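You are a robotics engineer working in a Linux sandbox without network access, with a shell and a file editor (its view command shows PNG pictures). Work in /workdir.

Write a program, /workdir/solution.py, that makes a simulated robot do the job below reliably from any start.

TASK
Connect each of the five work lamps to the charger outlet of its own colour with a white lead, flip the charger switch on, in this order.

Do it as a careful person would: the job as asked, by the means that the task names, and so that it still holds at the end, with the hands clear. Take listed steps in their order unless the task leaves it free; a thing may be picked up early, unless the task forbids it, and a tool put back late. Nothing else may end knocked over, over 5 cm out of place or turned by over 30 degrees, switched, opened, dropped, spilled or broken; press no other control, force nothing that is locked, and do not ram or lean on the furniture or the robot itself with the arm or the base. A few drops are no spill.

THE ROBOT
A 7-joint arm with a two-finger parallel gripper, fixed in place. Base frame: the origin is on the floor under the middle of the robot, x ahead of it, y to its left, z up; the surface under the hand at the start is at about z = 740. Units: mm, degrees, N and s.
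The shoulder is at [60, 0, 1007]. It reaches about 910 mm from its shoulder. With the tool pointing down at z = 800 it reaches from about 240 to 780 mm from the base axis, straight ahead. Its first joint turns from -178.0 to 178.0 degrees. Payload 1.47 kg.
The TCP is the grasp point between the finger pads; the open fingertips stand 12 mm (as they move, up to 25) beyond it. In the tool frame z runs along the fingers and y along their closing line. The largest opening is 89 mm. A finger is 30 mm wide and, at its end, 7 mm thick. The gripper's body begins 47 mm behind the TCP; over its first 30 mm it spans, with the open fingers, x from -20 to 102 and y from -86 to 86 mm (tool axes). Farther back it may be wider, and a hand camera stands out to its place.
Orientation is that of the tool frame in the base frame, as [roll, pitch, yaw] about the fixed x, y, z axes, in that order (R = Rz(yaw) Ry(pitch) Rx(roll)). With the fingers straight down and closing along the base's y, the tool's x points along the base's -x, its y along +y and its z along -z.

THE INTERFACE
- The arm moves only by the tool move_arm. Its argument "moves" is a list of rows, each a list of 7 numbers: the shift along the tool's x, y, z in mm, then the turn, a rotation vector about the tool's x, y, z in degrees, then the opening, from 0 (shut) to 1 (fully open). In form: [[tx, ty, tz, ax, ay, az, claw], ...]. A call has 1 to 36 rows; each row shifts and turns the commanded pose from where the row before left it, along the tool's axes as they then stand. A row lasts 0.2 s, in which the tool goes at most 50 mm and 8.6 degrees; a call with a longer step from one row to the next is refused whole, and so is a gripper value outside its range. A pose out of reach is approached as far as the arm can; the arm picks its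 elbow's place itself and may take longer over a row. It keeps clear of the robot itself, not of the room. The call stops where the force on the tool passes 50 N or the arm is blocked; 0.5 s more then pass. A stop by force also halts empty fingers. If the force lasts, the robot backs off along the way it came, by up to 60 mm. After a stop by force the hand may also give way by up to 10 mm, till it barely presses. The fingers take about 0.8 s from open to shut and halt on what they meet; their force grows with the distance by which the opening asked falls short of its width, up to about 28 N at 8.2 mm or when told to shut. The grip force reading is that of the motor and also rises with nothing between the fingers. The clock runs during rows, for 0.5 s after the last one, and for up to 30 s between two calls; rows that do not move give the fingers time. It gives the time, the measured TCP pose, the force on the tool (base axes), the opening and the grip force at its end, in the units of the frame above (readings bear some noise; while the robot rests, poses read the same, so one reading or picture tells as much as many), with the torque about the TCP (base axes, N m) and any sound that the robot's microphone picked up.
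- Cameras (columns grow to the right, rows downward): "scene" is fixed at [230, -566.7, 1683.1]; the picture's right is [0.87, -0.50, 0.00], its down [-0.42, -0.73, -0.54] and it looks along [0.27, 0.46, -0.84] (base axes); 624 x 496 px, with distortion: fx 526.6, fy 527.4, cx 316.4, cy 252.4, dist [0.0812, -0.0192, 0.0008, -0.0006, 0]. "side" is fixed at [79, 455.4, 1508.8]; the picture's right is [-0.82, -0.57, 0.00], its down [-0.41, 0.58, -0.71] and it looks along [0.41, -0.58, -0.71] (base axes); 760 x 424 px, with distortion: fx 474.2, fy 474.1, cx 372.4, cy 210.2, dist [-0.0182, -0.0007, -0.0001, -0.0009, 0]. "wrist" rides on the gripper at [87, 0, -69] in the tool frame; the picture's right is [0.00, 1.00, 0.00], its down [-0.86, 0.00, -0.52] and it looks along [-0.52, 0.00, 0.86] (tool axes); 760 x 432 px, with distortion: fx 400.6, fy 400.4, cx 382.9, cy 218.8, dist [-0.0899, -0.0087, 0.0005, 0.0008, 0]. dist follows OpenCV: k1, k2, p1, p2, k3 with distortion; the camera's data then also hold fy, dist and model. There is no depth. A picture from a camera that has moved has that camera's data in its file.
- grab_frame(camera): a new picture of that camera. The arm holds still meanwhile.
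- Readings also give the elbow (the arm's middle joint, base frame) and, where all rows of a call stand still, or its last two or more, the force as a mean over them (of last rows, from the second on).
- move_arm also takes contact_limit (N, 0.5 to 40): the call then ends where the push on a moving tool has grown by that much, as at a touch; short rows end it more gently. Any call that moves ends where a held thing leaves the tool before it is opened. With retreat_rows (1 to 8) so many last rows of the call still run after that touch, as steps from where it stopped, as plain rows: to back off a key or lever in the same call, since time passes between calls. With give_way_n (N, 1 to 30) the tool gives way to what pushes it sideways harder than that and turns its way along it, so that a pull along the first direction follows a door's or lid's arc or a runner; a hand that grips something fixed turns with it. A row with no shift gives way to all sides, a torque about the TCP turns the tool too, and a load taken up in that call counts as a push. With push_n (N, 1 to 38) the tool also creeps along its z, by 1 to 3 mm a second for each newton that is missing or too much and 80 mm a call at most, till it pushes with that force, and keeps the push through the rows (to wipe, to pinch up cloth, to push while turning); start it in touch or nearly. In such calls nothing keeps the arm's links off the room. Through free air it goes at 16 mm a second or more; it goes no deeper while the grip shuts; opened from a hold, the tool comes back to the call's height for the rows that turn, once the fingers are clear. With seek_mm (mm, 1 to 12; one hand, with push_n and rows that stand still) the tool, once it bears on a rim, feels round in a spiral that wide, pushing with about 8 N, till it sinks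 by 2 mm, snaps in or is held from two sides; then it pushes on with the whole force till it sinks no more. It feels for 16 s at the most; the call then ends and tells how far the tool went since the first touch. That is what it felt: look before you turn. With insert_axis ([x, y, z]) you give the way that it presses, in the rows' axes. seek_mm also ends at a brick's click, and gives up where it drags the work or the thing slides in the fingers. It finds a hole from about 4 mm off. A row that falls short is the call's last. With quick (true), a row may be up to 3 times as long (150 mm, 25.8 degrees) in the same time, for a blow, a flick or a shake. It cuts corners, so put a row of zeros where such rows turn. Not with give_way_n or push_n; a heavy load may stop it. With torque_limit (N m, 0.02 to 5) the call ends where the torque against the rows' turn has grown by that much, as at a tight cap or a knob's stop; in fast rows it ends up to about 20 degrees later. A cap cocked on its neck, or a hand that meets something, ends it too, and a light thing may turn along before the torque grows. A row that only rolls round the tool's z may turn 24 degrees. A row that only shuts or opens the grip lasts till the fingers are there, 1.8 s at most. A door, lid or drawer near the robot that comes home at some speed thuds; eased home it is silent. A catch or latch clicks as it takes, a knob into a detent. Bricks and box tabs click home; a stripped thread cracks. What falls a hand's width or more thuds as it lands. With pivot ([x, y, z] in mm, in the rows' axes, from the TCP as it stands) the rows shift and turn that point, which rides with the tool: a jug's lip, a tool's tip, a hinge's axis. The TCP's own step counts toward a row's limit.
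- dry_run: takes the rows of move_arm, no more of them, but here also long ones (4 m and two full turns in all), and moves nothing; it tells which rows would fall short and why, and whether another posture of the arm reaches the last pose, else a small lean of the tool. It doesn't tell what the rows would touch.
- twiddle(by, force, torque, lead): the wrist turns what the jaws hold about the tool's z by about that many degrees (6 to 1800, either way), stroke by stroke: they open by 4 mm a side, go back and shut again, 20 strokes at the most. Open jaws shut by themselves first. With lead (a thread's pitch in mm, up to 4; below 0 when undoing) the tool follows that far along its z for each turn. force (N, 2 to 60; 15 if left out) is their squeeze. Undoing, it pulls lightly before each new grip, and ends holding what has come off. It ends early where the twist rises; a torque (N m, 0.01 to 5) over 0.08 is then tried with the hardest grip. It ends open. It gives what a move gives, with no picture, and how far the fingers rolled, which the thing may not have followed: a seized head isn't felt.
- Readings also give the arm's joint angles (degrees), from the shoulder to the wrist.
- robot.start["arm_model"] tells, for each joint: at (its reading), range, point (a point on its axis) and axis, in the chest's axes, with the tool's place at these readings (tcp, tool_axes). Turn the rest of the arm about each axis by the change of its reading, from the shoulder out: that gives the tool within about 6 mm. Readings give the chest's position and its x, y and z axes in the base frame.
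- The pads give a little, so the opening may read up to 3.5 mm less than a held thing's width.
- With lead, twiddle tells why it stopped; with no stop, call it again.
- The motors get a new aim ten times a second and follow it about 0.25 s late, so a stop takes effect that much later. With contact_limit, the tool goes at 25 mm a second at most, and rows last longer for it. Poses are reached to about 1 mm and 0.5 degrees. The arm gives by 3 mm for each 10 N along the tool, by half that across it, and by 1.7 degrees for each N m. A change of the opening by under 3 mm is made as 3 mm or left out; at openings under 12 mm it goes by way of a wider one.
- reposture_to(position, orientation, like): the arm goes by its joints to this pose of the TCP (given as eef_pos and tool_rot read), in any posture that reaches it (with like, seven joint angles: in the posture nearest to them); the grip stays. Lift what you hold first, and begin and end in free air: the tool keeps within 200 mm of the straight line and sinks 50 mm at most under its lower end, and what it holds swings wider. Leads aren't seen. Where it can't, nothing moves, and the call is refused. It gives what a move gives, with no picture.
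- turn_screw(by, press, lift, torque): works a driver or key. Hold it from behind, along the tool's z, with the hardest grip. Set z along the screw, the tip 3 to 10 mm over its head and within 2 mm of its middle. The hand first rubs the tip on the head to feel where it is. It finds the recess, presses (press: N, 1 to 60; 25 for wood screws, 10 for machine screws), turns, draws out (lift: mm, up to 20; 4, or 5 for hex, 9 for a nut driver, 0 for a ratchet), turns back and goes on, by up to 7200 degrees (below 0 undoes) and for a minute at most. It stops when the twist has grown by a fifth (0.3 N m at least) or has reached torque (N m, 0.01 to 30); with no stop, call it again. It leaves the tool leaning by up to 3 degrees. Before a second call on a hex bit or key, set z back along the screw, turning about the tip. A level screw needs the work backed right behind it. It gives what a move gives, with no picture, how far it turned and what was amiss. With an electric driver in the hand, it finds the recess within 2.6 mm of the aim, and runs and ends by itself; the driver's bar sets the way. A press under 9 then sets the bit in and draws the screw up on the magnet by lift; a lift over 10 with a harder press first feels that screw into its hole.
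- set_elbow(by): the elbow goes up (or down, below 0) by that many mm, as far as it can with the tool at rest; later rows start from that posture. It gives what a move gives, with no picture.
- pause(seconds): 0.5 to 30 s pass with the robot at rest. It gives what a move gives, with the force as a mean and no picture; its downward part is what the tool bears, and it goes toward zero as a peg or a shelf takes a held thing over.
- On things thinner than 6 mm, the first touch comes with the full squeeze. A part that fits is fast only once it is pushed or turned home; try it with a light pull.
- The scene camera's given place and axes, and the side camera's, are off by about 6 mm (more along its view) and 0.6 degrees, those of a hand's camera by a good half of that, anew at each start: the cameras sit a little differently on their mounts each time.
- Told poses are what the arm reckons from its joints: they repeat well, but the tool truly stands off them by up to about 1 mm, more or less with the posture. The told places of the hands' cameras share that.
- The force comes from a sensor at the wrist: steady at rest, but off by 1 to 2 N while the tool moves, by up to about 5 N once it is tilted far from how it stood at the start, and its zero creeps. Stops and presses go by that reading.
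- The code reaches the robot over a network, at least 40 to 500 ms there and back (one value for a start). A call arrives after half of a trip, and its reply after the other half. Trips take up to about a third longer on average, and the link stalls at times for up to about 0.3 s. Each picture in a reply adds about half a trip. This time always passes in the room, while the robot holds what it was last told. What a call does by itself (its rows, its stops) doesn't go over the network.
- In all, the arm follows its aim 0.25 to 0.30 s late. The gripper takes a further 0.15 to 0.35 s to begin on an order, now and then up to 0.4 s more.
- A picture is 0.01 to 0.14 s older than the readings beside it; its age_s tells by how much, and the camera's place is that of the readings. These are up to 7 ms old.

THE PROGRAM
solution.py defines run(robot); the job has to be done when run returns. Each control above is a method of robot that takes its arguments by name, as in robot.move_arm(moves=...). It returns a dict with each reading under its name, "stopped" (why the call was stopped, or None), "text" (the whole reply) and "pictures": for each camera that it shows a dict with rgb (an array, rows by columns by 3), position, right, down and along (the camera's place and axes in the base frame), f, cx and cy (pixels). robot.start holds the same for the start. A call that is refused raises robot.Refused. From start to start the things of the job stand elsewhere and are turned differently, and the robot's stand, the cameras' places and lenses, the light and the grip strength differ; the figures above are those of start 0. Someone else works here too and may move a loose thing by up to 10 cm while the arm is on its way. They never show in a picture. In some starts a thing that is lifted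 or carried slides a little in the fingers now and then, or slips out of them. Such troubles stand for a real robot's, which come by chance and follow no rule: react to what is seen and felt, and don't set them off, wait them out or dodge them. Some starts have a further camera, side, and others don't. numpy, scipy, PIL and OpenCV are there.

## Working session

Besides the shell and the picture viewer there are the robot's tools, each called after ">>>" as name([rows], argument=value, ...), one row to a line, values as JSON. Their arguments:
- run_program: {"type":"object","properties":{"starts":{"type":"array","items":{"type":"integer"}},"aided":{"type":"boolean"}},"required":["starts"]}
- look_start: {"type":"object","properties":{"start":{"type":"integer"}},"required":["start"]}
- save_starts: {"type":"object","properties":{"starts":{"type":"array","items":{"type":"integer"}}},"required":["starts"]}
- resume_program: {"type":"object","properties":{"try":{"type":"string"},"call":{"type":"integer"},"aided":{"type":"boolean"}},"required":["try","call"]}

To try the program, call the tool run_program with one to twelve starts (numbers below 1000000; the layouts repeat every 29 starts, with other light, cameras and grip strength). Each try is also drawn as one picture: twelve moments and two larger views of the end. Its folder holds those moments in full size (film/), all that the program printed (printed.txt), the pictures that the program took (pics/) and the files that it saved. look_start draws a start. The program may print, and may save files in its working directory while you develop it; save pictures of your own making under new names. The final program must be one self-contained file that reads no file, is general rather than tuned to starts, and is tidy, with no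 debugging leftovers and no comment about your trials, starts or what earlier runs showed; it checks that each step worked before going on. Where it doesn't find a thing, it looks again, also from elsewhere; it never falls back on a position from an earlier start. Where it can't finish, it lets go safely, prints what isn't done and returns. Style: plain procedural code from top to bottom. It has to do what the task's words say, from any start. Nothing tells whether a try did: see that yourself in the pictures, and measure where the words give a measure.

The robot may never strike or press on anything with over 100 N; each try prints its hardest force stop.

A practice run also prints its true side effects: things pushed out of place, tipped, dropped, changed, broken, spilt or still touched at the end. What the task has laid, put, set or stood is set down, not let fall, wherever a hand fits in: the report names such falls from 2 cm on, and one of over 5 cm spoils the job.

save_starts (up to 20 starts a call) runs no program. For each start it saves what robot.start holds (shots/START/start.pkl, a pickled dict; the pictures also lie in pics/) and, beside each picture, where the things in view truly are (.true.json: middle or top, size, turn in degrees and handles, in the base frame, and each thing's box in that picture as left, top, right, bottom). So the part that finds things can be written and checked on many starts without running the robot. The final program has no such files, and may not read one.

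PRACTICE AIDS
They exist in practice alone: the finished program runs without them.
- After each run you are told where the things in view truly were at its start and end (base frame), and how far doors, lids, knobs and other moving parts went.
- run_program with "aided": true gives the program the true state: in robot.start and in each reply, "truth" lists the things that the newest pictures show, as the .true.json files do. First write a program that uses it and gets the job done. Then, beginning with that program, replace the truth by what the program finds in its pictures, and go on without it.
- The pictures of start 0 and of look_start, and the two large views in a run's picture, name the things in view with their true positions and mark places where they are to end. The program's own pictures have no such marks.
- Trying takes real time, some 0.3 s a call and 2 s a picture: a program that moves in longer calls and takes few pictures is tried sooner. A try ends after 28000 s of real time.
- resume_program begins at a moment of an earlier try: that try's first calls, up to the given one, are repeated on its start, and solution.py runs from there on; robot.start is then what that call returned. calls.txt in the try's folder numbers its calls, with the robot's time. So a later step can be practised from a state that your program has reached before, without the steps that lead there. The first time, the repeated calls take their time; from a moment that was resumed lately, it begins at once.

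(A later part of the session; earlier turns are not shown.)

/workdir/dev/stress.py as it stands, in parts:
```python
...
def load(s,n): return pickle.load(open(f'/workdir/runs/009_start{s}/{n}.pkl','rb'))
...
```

View /workdir/view/s.jpg

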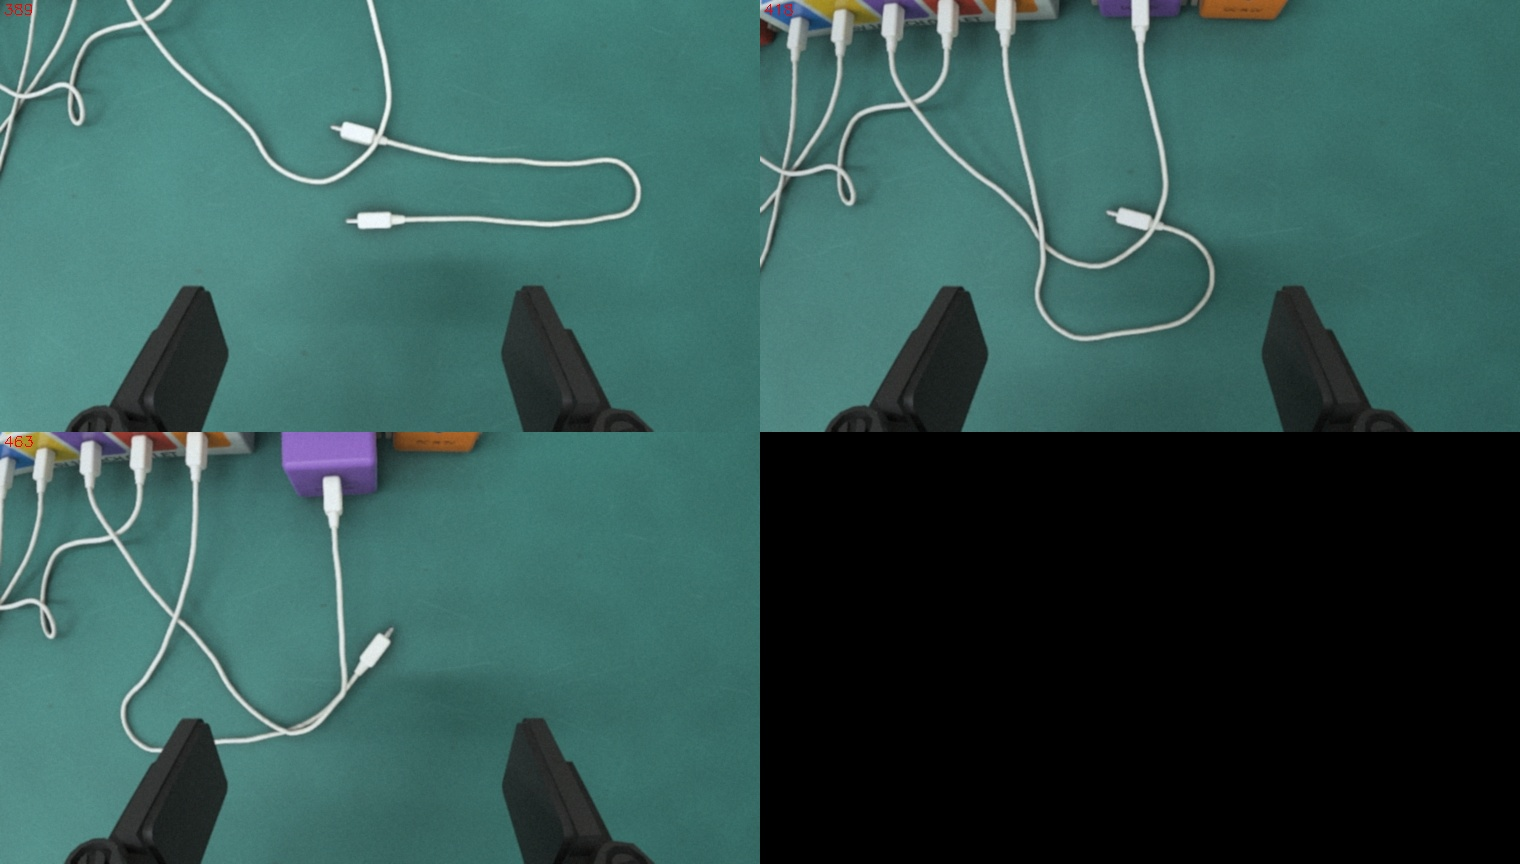

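```bash
cd /workdir; cat dev/p2_camera.py dev/p3_rack.py; cat dev/build.sh
```

```text
# ---------------------------------------------------------------- geometry

def unit(angle):
    return np.array([np.cos(np.radians(angle)), np.sin(np.radians(angle))])


def bearing(vector):
    return float(np.degrees(np.arctan2(vector[1], vector[0])))


def wrap(angle):
    return (angle + 180.0) % 360.0 - 180.0


def beside(thing, ahead, left=0.0, height=0.0):
    """Base-frame points at the given offsets from a thing that has a place (at) and a heading."""
    ahead, left, height = np.broadcast_arrays(ahead, left, height)
    flat = thing.at + ahead[..., None] * unit(thing.heading) + left[..., None] * unit(thing.heading + 90)
    return np.concatenate([flat, TABLE + height[..., None]], axis=-1)


def offsets(thing, points):
    """How far points lie ahead of a thing and to its left."""
    flat = np.asarray(points)[..., :2] - thing.at
    return flat @ unit(thing.heading), flat @ unit(thing.heading + 90)


def placed(at, heading, **more):
    return SimpleNamespace(at=np.array(at[:2], float), heading=float(heading), **more)


def corners(ranges):
    return np.array(list(itertools.product(*ranges)), float)


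def grid(first, second, step=1.0):
    """All points of a rectangle, as an array of pairs."""
    spans = [np.arange(low, high + step / 2, step) for low, high in (first, second)]
    return np.stack(np.meshgrid(*spans, indexing="ij"), axis=-1)


def patch(thing, ahead, left, height=0.0, step=1.0):
    """Base-frame points that fill a level rectangle beside a thing."""
    return beside(thing, *grid(ahead, left, step).reshape(-1, 2).T, height)


def distance_to(points, line):
    """How far points lie from a line through the given corners."""
    dense = np.vstack([np.linspace(start, end, 30) for start, end in zip(line, line[1:])])
    return np.linalg.norm(np.asarray(points)[:, None] - dense[:, :2], axis=2).min(axis=1)


# ---------------------------------------------------------------- the wrist camera

def balanced(raw):
    """A picture without its colour cast, as told by the green mat; an overexposed channel counts as the brightest."""
    rgb = raw.astype(np.float32) + 0.5
    ratios = (rgb / rgb[..., 1:2])[rgb[..., 1] > 60]
    mat = ratios[(np.abs(ratios - MAT_COLOUR) < 0.22).all(axis=1)]
    if len(mat) > 5000:
        rgb *= MAT_COLOUR / np.median(mat, axis=0)
    return np.where(raw > OVEREXPOSED, rgb.max(axis=2, keepdims=True), rgb)


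def read_picture(bot, picture):
    """A view: the corrected camera pose and, for each pixel, what kind of surface it shows."""
    u, _, v = np.linalg.svd([picture["right"], picture["down"], picture["along"]])
    axes = u @ v
    position = picture["position"] - bot.camera_offset + bot.camera_error[:3] @ axes
    axes = Rotation.from_rotvec(bot.camera_error[3:], degrees=True).as_matrix() @ axes

    rgb = cv2.GaussianBlur(balanced(picture["rgb"]), (0, 0), 0.6)
    red, green, blue = cv2.split(rgb)
    hue, saturation, value = cv2.split(cv2.cvtColor(cv2.GaussianBlur(rgb, (0, 0), 0.8), cv2.COLOR_RGB2HSV))
    mat = (red < 0.74 * green) & (blue < 1.12 * green) & (blue > 0.7 * green) & (green > 40)
    tint, level = (np.median((red / green)[mat]), np.median(green[mat])) if mat.any() else (0.6, 120.0)

    def spread(image):
        small = cv2.resize(image.astype(np.float32), None, fx=0.125, fy=0.125, interpolation=cv2.INTER_AREA)
        return cv2.resize(cv2.GaussianBlur(small, (0, 0), 4), image.shape[::-1])

    light = (spread(green * mat) + 1e-3 * level) / (spread(mat) + 1e-3)
    coloured = (saturation > 0.27) & (value > 0.35 * light) & ((hue < 75) | (hue > 196))
    dark = value < 0.5 * light
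    solid = cv2.morphologyEx(np.uint8(coloured | dark), cv2.MORPH_OPEN, np.ones((7, 7)))
    return SimpleNamespace(
        picture=picture, position=position, axes=axes, hue=hue, saturation=saturation, brightness=value / light,
        mat=mat, coloured=coloured, open=cv2.dilate(solid, np.ones((9, 9))) == 0,
        white=np.clip((red - tint * green) / ((1 - tint) * np.minimum(1.7 * light, 255)), 0, 1),
        lens=np.array([[picture["f"], 0, picture["cx"]], [0, picture["fy"], picture["cy"]], [0, 0, 1]]),
        dist=np.array(picture["dist"], float))


def look(bot):
    return read_picture(bot, bot.robot.grab_frame(camera="wrist")["pictures"]["wrist"])


def project(view, points):
    """Column and row at which base-frame points show."""
    local = (points - view.position) @ view.axes.T
    depth = np.maximum(local[..., 2], 1.0)
    x, y = np.clip(local[..., 0] / depth, -1.4, 1.4), np.clip(local[..., 1] / depth, -1.0, 1.0)
    k1, k2, p1, p2 = view.dist[:4]
    r2 = x * x + y * y
    scale = 1 + r2 * (k1 + k2 * r2)
    x, y = x * scale + 2 * p1 * x * y + p2 * (r2 + 2 * x * x), y * scale + p1 * (r2 + 2 * y * y) + 2 * p2 * x * y
    return x * view.lens[0, 0] + view.lens[0, 2], y * view.lens[1, 1] + view.lens[1, 2]


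def sample(view, image, points):
    """The values of one of the view's images at base-frame points; zero outside the picture."""
    return ndimage.map_coordinates(image.astype(np.float32), project(view, points)[::-1], order=1)


def slopes(view, mask):
    """The viewing directions of the masked pixels, as x/z and y/z in the camera's frame."""
    pixels = np.argwhere(mask)[:, None, ::-1].astype(np.float32)
    return cv2.undistortPoints(pixels, view.lens, view.dist)[:, 0].astype(float)


def depth_inside(parts, directions):
    """How far viewing directions lie inside the outline of convex parts given in the camera's frame."""
    depths = []
    for part in parts:
        edges = ConvexHull(part[:, :2] / np.maximum(part[:, 2:], 10.0)).equations
        depths.append(-(directions @ edges[:, :2].T + edges[:, 2]).max(axis=1))
    return np.max(depths, axis=0)


def fit_outline(shape, guess, seen, prior):
    """Fit the numbers of a shape to silhouettes, coarsely first.

    shape(numbers, view) gives convex parts in the camera's frame; seen lists (view, inside, known) masks.
    """
    numbers = np.array(guess, float)
    for blur, stride in ((8.0, 4), (3.0, 2), (1.0, 1)):
        bands = []
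        for view, inside, known in seen:
            mask = np.zeros_like(known)
            mask[::stride, ::stride] = known[::stride, ::stride]
            if mask.any():
                directions = slopes(view, mask)
                near = np.abs(depth_inside(shape(numbers, view), directions)) * view.lens[0, 0] < 6 * blur
                bands.append((view, directions[near], inside[mask][near]))

        def misfit(trial):
            errors = []
            for view, directions, inside in bands:
                pixels = depth_inside(shape(trial, view), directions) * view.lens[0, 0]
                errors.append(0.5 + 0.5 * np.tanh(pixels / blur) - inside)
            return np.concatenate(errors + [(trial - guess) * prior])

        numbers = least_squares(misfit, numbers, max_nfev=15, xtol=1e-4).x
    return numbers


def finger_parts(opening):
    """The two open fingers and their pads, in the tool frame."""
    inner = opening / 2
    finger = corners(((-15.0, 15.0), (inner + 2.0, inner + 7.0), (-30.0, 12.2)))
    pad = corners(((-14.0, 14.0), (inner, inner + 2.0), (-30.0, 11.5)))
    return [part * (1, side, 1) for part in (finger, pad) for side in (1, -1)]


def calibrate_camera(bot, views, opening):
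    """Find how the camera truly sits on its mount, from where the open fingers show against the mat."""
    parts = finger_parts(opening)

    def shape(error, view):
        axes = Rotation.from_rotvec(error[3:], degrees=True).as_matrix() @ CAMERA_AXES
        return [(part - CAMERA_AT - error[:3] @ CAMERA_AXES) @ axes.T for part in parts]

    green = np.median([view.brightness for view in views], axis=0)
    dark = np.clip((0.85 - green) / 0.4, 0, 1)
    known = np.zeros(dark.shape, bool)
    known[255:385] = True
    known[335:, :190] = known[335:, -190:] = False
    prior = np.array([0.05, 0.05, 0.05, 10.0, 10.0, 1.0])
    bot.camera_error = fit_outline(shape, np.zeros(6), [(views[0], dark, known)], prior)


# ---------------------------------------------------------------- finding the charger and the lamps

def mean_over_views(views, images, points):
    """The mean of per-view images over a set of points (last axis but one), as far as the views hold them."""
    total = sum(sample(view, image, points).sum(axis=-1) for view, image in zip(views, images))
    count = sum(sample(view, np.ones(image.shape), points).sum(axis=-1) for view, image in zip(views, images))
    return total / np.maximum(count, 0.8 * points.shape[-2])


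def label_parts(charger):
    """The five colour labels on the charger's top."""
    return [beside(charger, *corners(((5, 22), (left - 19, left + 19))).T, CHARGER_HEIGHT) for left in OUTLETS]


def find_charger(views):
    """The charger's place, by its row of labels, with the colour of each outlet; None if the views don't show it."""
    labels = np.array([(ahead, left + side) for left in OUTLETS for ahead in (10, 19) for side in (-14, 0, 14)])
    casing = np.array([(ahead, left) for ahead in (2, 28, 40) for left in np.arange(-110, 111, 22)]
                      + [(14, left) for left in np.arange(-110, 111, 44)])
    tinted = [cv2.GaussianBlur(np.float32(view.coloured), (0, 0), 1.5) for view in views]
    blank = [cv2.GaussianBlur(np.float32((view.saturation < 0.2) & (view.brightness > 1)), (0, 0), 1.5)
             for view in views]
    middle = np.mean([view.position[:2] for view in views], axis=0)
    places = middle + grid((-200, 200), (-450, 450), 4.0).reshape(-1, 2)
    places = np.c_[places, np.zeros(len(places))]
    for images, ahead in ((tinted, 14), (blank, 34)):
        places = places[mean_over_views(views, images, places[:, None] + (ahead, 0, TABLE + CHARGER_HEIGHT)) > 0.3]
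    if not len(places):
        return None
    best, charger = 0.6, None
    for heading in np.arange(-12.0, 12.1, 4.0):
        rack = placed((0, 0), heading)
        score = np.ones(len(places))
        for images, spots in ((tinted, labels), (blank, casing)):
            score *= mean_over_views(views, images, places[:, None] + beside(rack, *spots.T, CHARGER_HEIGHT))
        if score.max() ** 0.5 > best:
            best, charger = score.max() ** 0.5, placed(places[score.argmax()], heading)
    if charger is None:
        return None

    def shape(numbers, view):
        return [(part - view.position) @ view.axes.T for part in label_parts(placed(numbers, numbers[2]))]

    seen = [(view, np.float32(view.coloured), on_top(view, charger, (0, 34), (-116, 116))) for view in views]
    numbers = fit_outline(shape, np.r_[charger.at, charger.heading], seen, np.full(3, 0.01))
    charger = placed(numbers, numbers[2])

    misfits = []
    for left in OUTLETS:
        hues = np.concatenate([view.hue[on_top(view, charger, (9, 20), (left - 15, left + 15)) & view.coloured]
                               for view in views])
        if not len(hues):
            return None
        misfits.append([np.median(wrap(hues - hue)) ** 2 for hue in HUES.values()])
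    charger.outlets = dict(zip(HUES, np.take(OUTLETS, linear_sum_assignment(np.transpose(misfits))[1])))
    return charger


def on_top(view, charger, ahead, left):
    """The pixels that show a rectangle on the charger's top."""
    outline = patch(charger, ahead, left, CHARGER_HEIGHT, 2.0)
    mask = np.zeros(view.hue.shape, np.uint8)
    cv2.fillConvexPoly(mask, cv2.convexHull(np.int32(np.round(np.stack(project(view, outline), axis=1)))), 1)
    return mask > 0


def colour_match(view, colour):
    """How fully each pixel has one of the lamps' colours; overexposed ones may be paler."""
    apart = {name: np.abs(wrap(view.hue - hue)) for name, hue in HUES.items()}
    nearest = apart[colour] <= np.minimum(np.min(list(apart.values()), axis=0), 22)
    fullness = view.saturation / SATURATIONS[colour] + 0.2 * (view.picture["rgb"].max(axis=2) > OVEREXPOSED)
    return (nearest & view.coloured) * np.clip((fullness - 0.55) / 0.3, 0, 1)


def find_lamp(views, charger, colour):
    """The place of the lamp of a colour, or None if the views don't show it standing."""
    matches = [colour_match(view, colour) for view in views]
    body = np.vstack([corners(((4, 30, 56), (-28, 0, 28), (6, 50))), corners(((82,), (-28, 0, 28), (6, 60, 126)))])
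    around = np.vstack([corners(((-30, 125), (-25, 0, 25), (0,))), corners(((10, 45, 80), (-65, 65), (40,)))])
    places = patch(charger, (-300, 260), (-480, 560), step=6.0) - (0, 0, TABLE)
    places = places[mean_over_views(views, matches, places[:, None] + (25, 0, TABLE + 50)) > 0.1]
    best, guess = 0.38, None
    for turn in (0.0, -20.0, 20.0, -40.0, 40.0) if len(places) else ():
        lamp = placed((0, 0), charger.heading + turn)
        score = mean_over_views(views, matches, places[:, None] + beside(lamp, *body.T)) - 0.002 * abs(turn)
        score -= 0.6 * mean_over_views(views, matches, places[:, None] + beside(lamp, *around.T))
        if score.max() > best:
            best, guess = score.max(), np.r_[places[score.argmax(), :2], lamp.heading]
    if guess is None:
        return None

    def shape(numbers, view):
        lamp = placed(numbers, numbers[2])
        return [(beside(lamp, *corners(part).T) - view.position) @ view.axes.T for part in LAMP_PARTS[:2]]

    seen = [(view, np.float32(match > 0), (match > 0) | view.mat) for view, match in zip(views, matches)]
    numbers = fit_outline(shape, guess, seen, np.full(3, 0.01))
    return placed(numbers, numbers[2])


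def lamp_in_place(views, colour, lamp):
    """Whether the views show the lamp's front where it was last known to be, and the table free before it."""
    front = beside(lamp, *corners(((2,), (-26, -18, 18, 26), (12, 24, 46))).T)
    before = beside(lamp, *corners(((-11,), (-26, -18, 18, 26), (0,))).T)
    matches = [colour_match(view, colour) > 0 for view in views]
    return mean_over_views(views, matches, front) > 0.6 and mean_over_views(views, matches, before) < 0.4


def slot_of(charger, lamp):
    """The rack's slot in which a lamp stands, or None."""
    ahead, left = offsets(charger, lamp.at)
    slot = min(SLOTS, key=lambda middle: abs(middle - left))
    return slot if -35 < ahead < 12 and abs(left - slot) < 7 and abs(lamp.heading - charger.heading) < 6 else None


def socket_place(bot, socket):
    """Where a socket, named by (colour, "lamp" or "outlet"), opens."""
    colour, kind = socket
    if kind == "outlet":
        return placed(beside(bot.charger, 0, bot.charger.outlets[colour]), bot.charger.heading)
    lamp = bot.lamps[colour]
    return placed(lamp.at, (lamp if slot_of(bot.charger, lamp) is None else bot.charger).heading)


def chroma(view, colour):
    """How strongly each pixel is tinted with one of the lamps' colours."""
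    apart = wrap(view.hue - HUES[colour]).clip(-45, 45)
    return view.saturation * view.brightness * np.maximum(np.cos(np.radians(2 * apart)), 0)


def find_hole(view, tint, socket):
    """The round colourless hole that shows in a tinted face near a socket's expected place, or None."""
    level = placed((0, 0), socket.heading)
    angles = np.radians(np.arange(0, 360, 15))

    def ring(centres, radius):
        spots = beside(level, 0, radius * np.cos(angles), radius * np.sin(angles)) - (0, 0, TABLE)
        return sample(view, tint, centres[:, None] + spots)

    centres = patch(socket, (-24, 16), (-7, 7), SOCKET_HEIGHT, 0.25)
    outside = ring(centres, 4.6)
    face = np.percentile(outside, 75, axis=1) + 0.03
    inside = ring(centres, 3.0).mean(axis=1) + 0.5 * ring(centres, 1.2).mean(axis=1)
    scores = (np.minimum(outside, face[:, None]).mean(axis=1) - inside) / face
    if scores.max() < 0.5:
        return None
    good = scores > scores.max() - 0.04
    return placed(centres[good].mean(axis=0), socket.heading)


def measure_held_plug(view, tint, pose, tip):
    """Where the held plug's tip is in the tool frame, and by how much it points down.

    Seen slantwise from behind, a plug that dips looks shorter from the end of its sleeve to its front edge.
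    """
    across, towards_camera = np.array([[-0.7, 0, -0.71], [0.71, 0, -0.7]])
    middle = tip + (PLUG_TIP, 0, 0)
    strip = grid((-32, 22), (-5, 5), 0.25)
    points = pose[:3] + (middle + strip[..., :1] * across + strip[..., 1:] * (0, 1, 0)) @ tool_axes(pose).T
    marks, rise_of = strip[:, 0, 0], np.repeat([1 / 8, -1 / 8], 8)
    tinted = sample(view, tint, points[:, [4, -5]]).max(axis=1)
    colouring = np.convolve(tinted, rise_of, "same") * (marks > 0)
    if colouring.max() <= 0.3 * tinted.max():
        return tip, 0.0
    front = marks[colouring.argmax()]

    widths = np.clip(np.clip((sample(view, view.white, points) - 0.3) / 0.4, 0, 1).sum(axis=1) / 4, 4.2, 7.6)
    widening = np.convolve(widths, rise_of, "same") * (marks > front - 34) * (marks < -6)
    length = front - marks[widening.argmax()]
    pitch = 54.5 - np.degrees(np.arcsin(min(length / 38.6, 1)))
    pitch = pitch if widening.max() > 1.5 and pitch > 4 else 0.0
    shift = front + 2.65 - unit(45 - pitch) @ (PLUG_HEIGHT, PLUG_SEATED)
    middle = middle + (shift - np.clip(shift, -0.7, 0.7)) * across + 0.22 * pitch * towards_camera
    return middle + PLUG_TIP * plug_axis(pitch), pitch


def plug_axis(pitch):
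    """Where a held plug points in the tool frame, if it dips by this angle."""
    return np.array([-np.cos(np.radians(pitch)), 0.0, np.sin(np.radians(pitch))])


def plug_seen_in(views, socket):
    """Whether the views show a plug's body standing out from a socket."""
    body = beside(socket, *corners(((-8, -13, -18, -23), (-3, 0, 3), (SOCKET_HEIGHT + 2,))).T)
    return mean_over_views(views, [view.white * ~view.coloured for view in views], body) > 0.55


cd /workdir/dev; cat p[1-6]_*.py > lib.py; cp lib.py ../solution.py; for f in "$@"; do cat $f >> ../solution.py; done
```

```bash
cd /workdir; ls runs/036_start389924 | grep -v 'bot_\|map_'; cat runs/036_start389924/printed.txt | head; python - <<'E'
import json,glob
f=sorted(glob.glob('/workdir/shots/19/**/*.true.json',recursive=True))
print(f)
j=json.load(open(f[0]))
print(json.dumps(j)[:3000])
E
```

```text
calls.txt
film
film.png
log.txt
pics
printed.txt
solution.py
Done: all five lamps are connected and the charger is on.
40:return 69:return 99:lay_do 99:yL! 128:yO 157:yL 187:bL 216:bO 245:rL 292:rO 321:pL 345:draw_o 345:pO! 374:pO 403:oO 430:lay_do 430:oL! 477:oL 502:switch real 3000s r-157/71 o-201/-376 y-69/230 b-25/150 p-113/-302
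['/workdir/shots/19/pics/000_scene.true.json', '/workdir/shots/19/pics/000_side.true.json', '/workdir/shots/19/pics/000_wrist.true.json']
{"time_s": 0.0, "things": [{"name": "charging lead", "centre": [414.0, 114.0, 742.0], "corners": [[384.0, 198.0, 742.0], [413.0, 6.0, 746.0], [456.0, 14.0, 746.0], [413.0, 206.0, 742.0]], "top_z": 746.0, "box": [340, 330, 373, 437]}, {"name": "charging plug", "centre": [416.0, -15.0, 746.0], "size": [12.0, 12.0, 46.0], "yaw": -94.0, "tilt": 90, "foot_top_z": [740.0, 752.0], "box": [358, 310, 364, 331]}, {"name": "charging plug", "centre": [460.0, -7.0, 746.0], "size": [12.0, 12.0, 46.0], "yaw": -66.0, "tilt": 90, "foot_top_z": [740.0, 752.0], "box": [336, 311, 344, 332]}, {"name": "charging lead", "centre": [629.0, 203.0, 742.0], "corners": [[597.0, 108.0, 746.0], [637.0, 90.0, 746.0], [652.0, 290.0, 742.0], [619.0, 290.0, 742.0]], "top_z": 746.0, "box": [209, 354, 264, 469]}, {"name": "charging plug", "centre": [588.0, 89.0, 746.0], "size": [12.0, 12.0, 46.0], "yaw": -30.0, "tilt": 90, "foot_top_z": [740.0, 752.0], "box": [262, 347, 277, 366]}, {"name": "charging plug", "centre": [628.0, 71.0, 746.0], "size": [12.0, 12.0, 46.0], "yaw": 78.0, "tilt": 90, "foot_top_z": [740.0, 752.0], "box": [243, 336, 259, 355]}, {"name": "charging lead", "centre": [535.0, -221.0, 742.0], "corners": [[490.0, -283.0, 742.0], [527.0, -301.0, 742.0], [595.0, -138.0, 745.0], [592.0, -130.0, 746.0]], "top_z": 746.0, "box": [285, 204, 344, 260]}, {"name": "charging plug", "centre": [543.0, -130.0, 746.0], "size": [12.0, 12.0, 46.0], "yaw": -177.0, "tilt": 90, "foot_top_z": [740.0, 752.0], "box": [305, 256, 313, 273]}, {"name": "charging plug", "centre": [583.0, -111.0, 746.0], "size": [12.0, 12.0, 46.0], "yaw": -160.0, "tilt": 90, "foot_top_z": [740.0, 752.0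], "box": [286, 260, 294, 279]}, {"name": "charging lead", "centre": [470.0, -440.0, 742.0], "corners": [[442.0, -530.0, 742.0], [475.0, -531.0, 742.0], [504.0, -337.0, 746.0], [460.0, -332.0, 746.0]], "top_z": 746.0, "box": [339, 136, 373, 196]}, {"name": "charging plug", "centre": [462.0, -312.0, 746.0], "size": [12.0, 12.0, 46.0], "yaw": -76.0, "tilt": 90, "foot_top_z": [740.0, 752.0], "box": [351, 196, 358, 212]}, {"name": "charging plug", "centre": [506.0, -317.0, 746.0], "size": [12.0, 12.0, 46.0], "yaw": 84.0, "tilt": 90, "foot_top_z": [740.0, 752.0], "box": [333, 192, 340, 208]}, {"name": "charging lead", "centre": [661.0, -453.0, 742.0], "corners": [[599.0, -364.0, 746.0], [681.0, -544.0, 742.0], [710.0, -529.0, 742.0], [639.0, -346.0, 746.0]], "top_z": 746.0, "box": [268, 125, 301, 183]}, {"name": "charging plug", "centre": [591.0, -345.0, 746.0], "size": [12.0, 12.0, 46.0], "yaw": -58.0, "tilt": 90, "foot_top_z": [740.0, 752.0], "box": [300, 179, 307, 194]}, {"name": "charging plug", "centre": [631.0, -327.0, 746.0], "size": [12.0, 12.0, 46.0], "yaw": -77.0, "tilt": 90, "foot_top_z": [740.0, 752.0], "box": [282, 183, 289, 198]}, {"name": "charger switch", "centre": [739.0, -176.0, 818.0], "handles": [[739.0, -176.0, 820.0]], "moves": "slides", "axis": [0.0, -1.0, 0.0], "now": 0.0, "shut_open": [0.0, 14.0]
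```

```bash
cd /workdir; bash dev/build.sh; wc -l solution.py; python -m py_compile solution.py && echo ok; grep -n -i 'open(\|pickle\|debug\|truth\|trial[s ]\|start [0-9]' solution.py; awk 'length>120' solution.py | wc -l; python -m pyflakes solution.py 2>&1 | head; md5sum solution.py; df -h /workdir | tail -1; du -sh runs
python - <<'E'
import random
done=[888788,913968,887737,389924,379956,933191,382830,207877,877750,605617,298482,201334]
L=sorted(d%29 for d in done);print(L)
rest=[l for l in range(29) if l not in L];print(rest)
random.seed(20261229)
random.shuffle(rest)
pick=lambda l: random.randrange(100,34000)*29+l
print([pick(l) for l in rest[:12]], rest[:12])
print([pick(l) for l in rest[12:]], rest[12:])
E
```

```text
1412 solution.py
ok
216:            return np.concatenate(errors + [(trial - guess) * prior])
642:    trials = [placed(beside(place, 0, left), place.heading + turn)
644:    hold = max(trials, key=lambda trial: map_values(plan, plan.white, patch(trial, (-16, 16), (-1, 1), step=2)).mean())
0
python3.13: No module named pyflakes
2280411b842a6b85d8589ec65b2a2fc0  solution.py
/dev/vda        252G  3.7G   78G   5% /
1.7G	runs
[0, 1, 4, 5, 7, 10, 14, 16, 18, 19, 25, 27]
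[2, 3, 6, 8, 9, 11, 12, 13, 15, 17, 20, 21, 22, 23, 24, 26, 28]
[705379, 878972, 345994, 720266, 805838, 542181, 172008, 144857, 665147, 858620, 749035, 845068] [12, 11, 24, 22, 15, 26, 9, 2, 3, 17, 23, 8]
[135110, 849256, 145412, 386620, 524449] [28, 20, 6, 21, 13]
```

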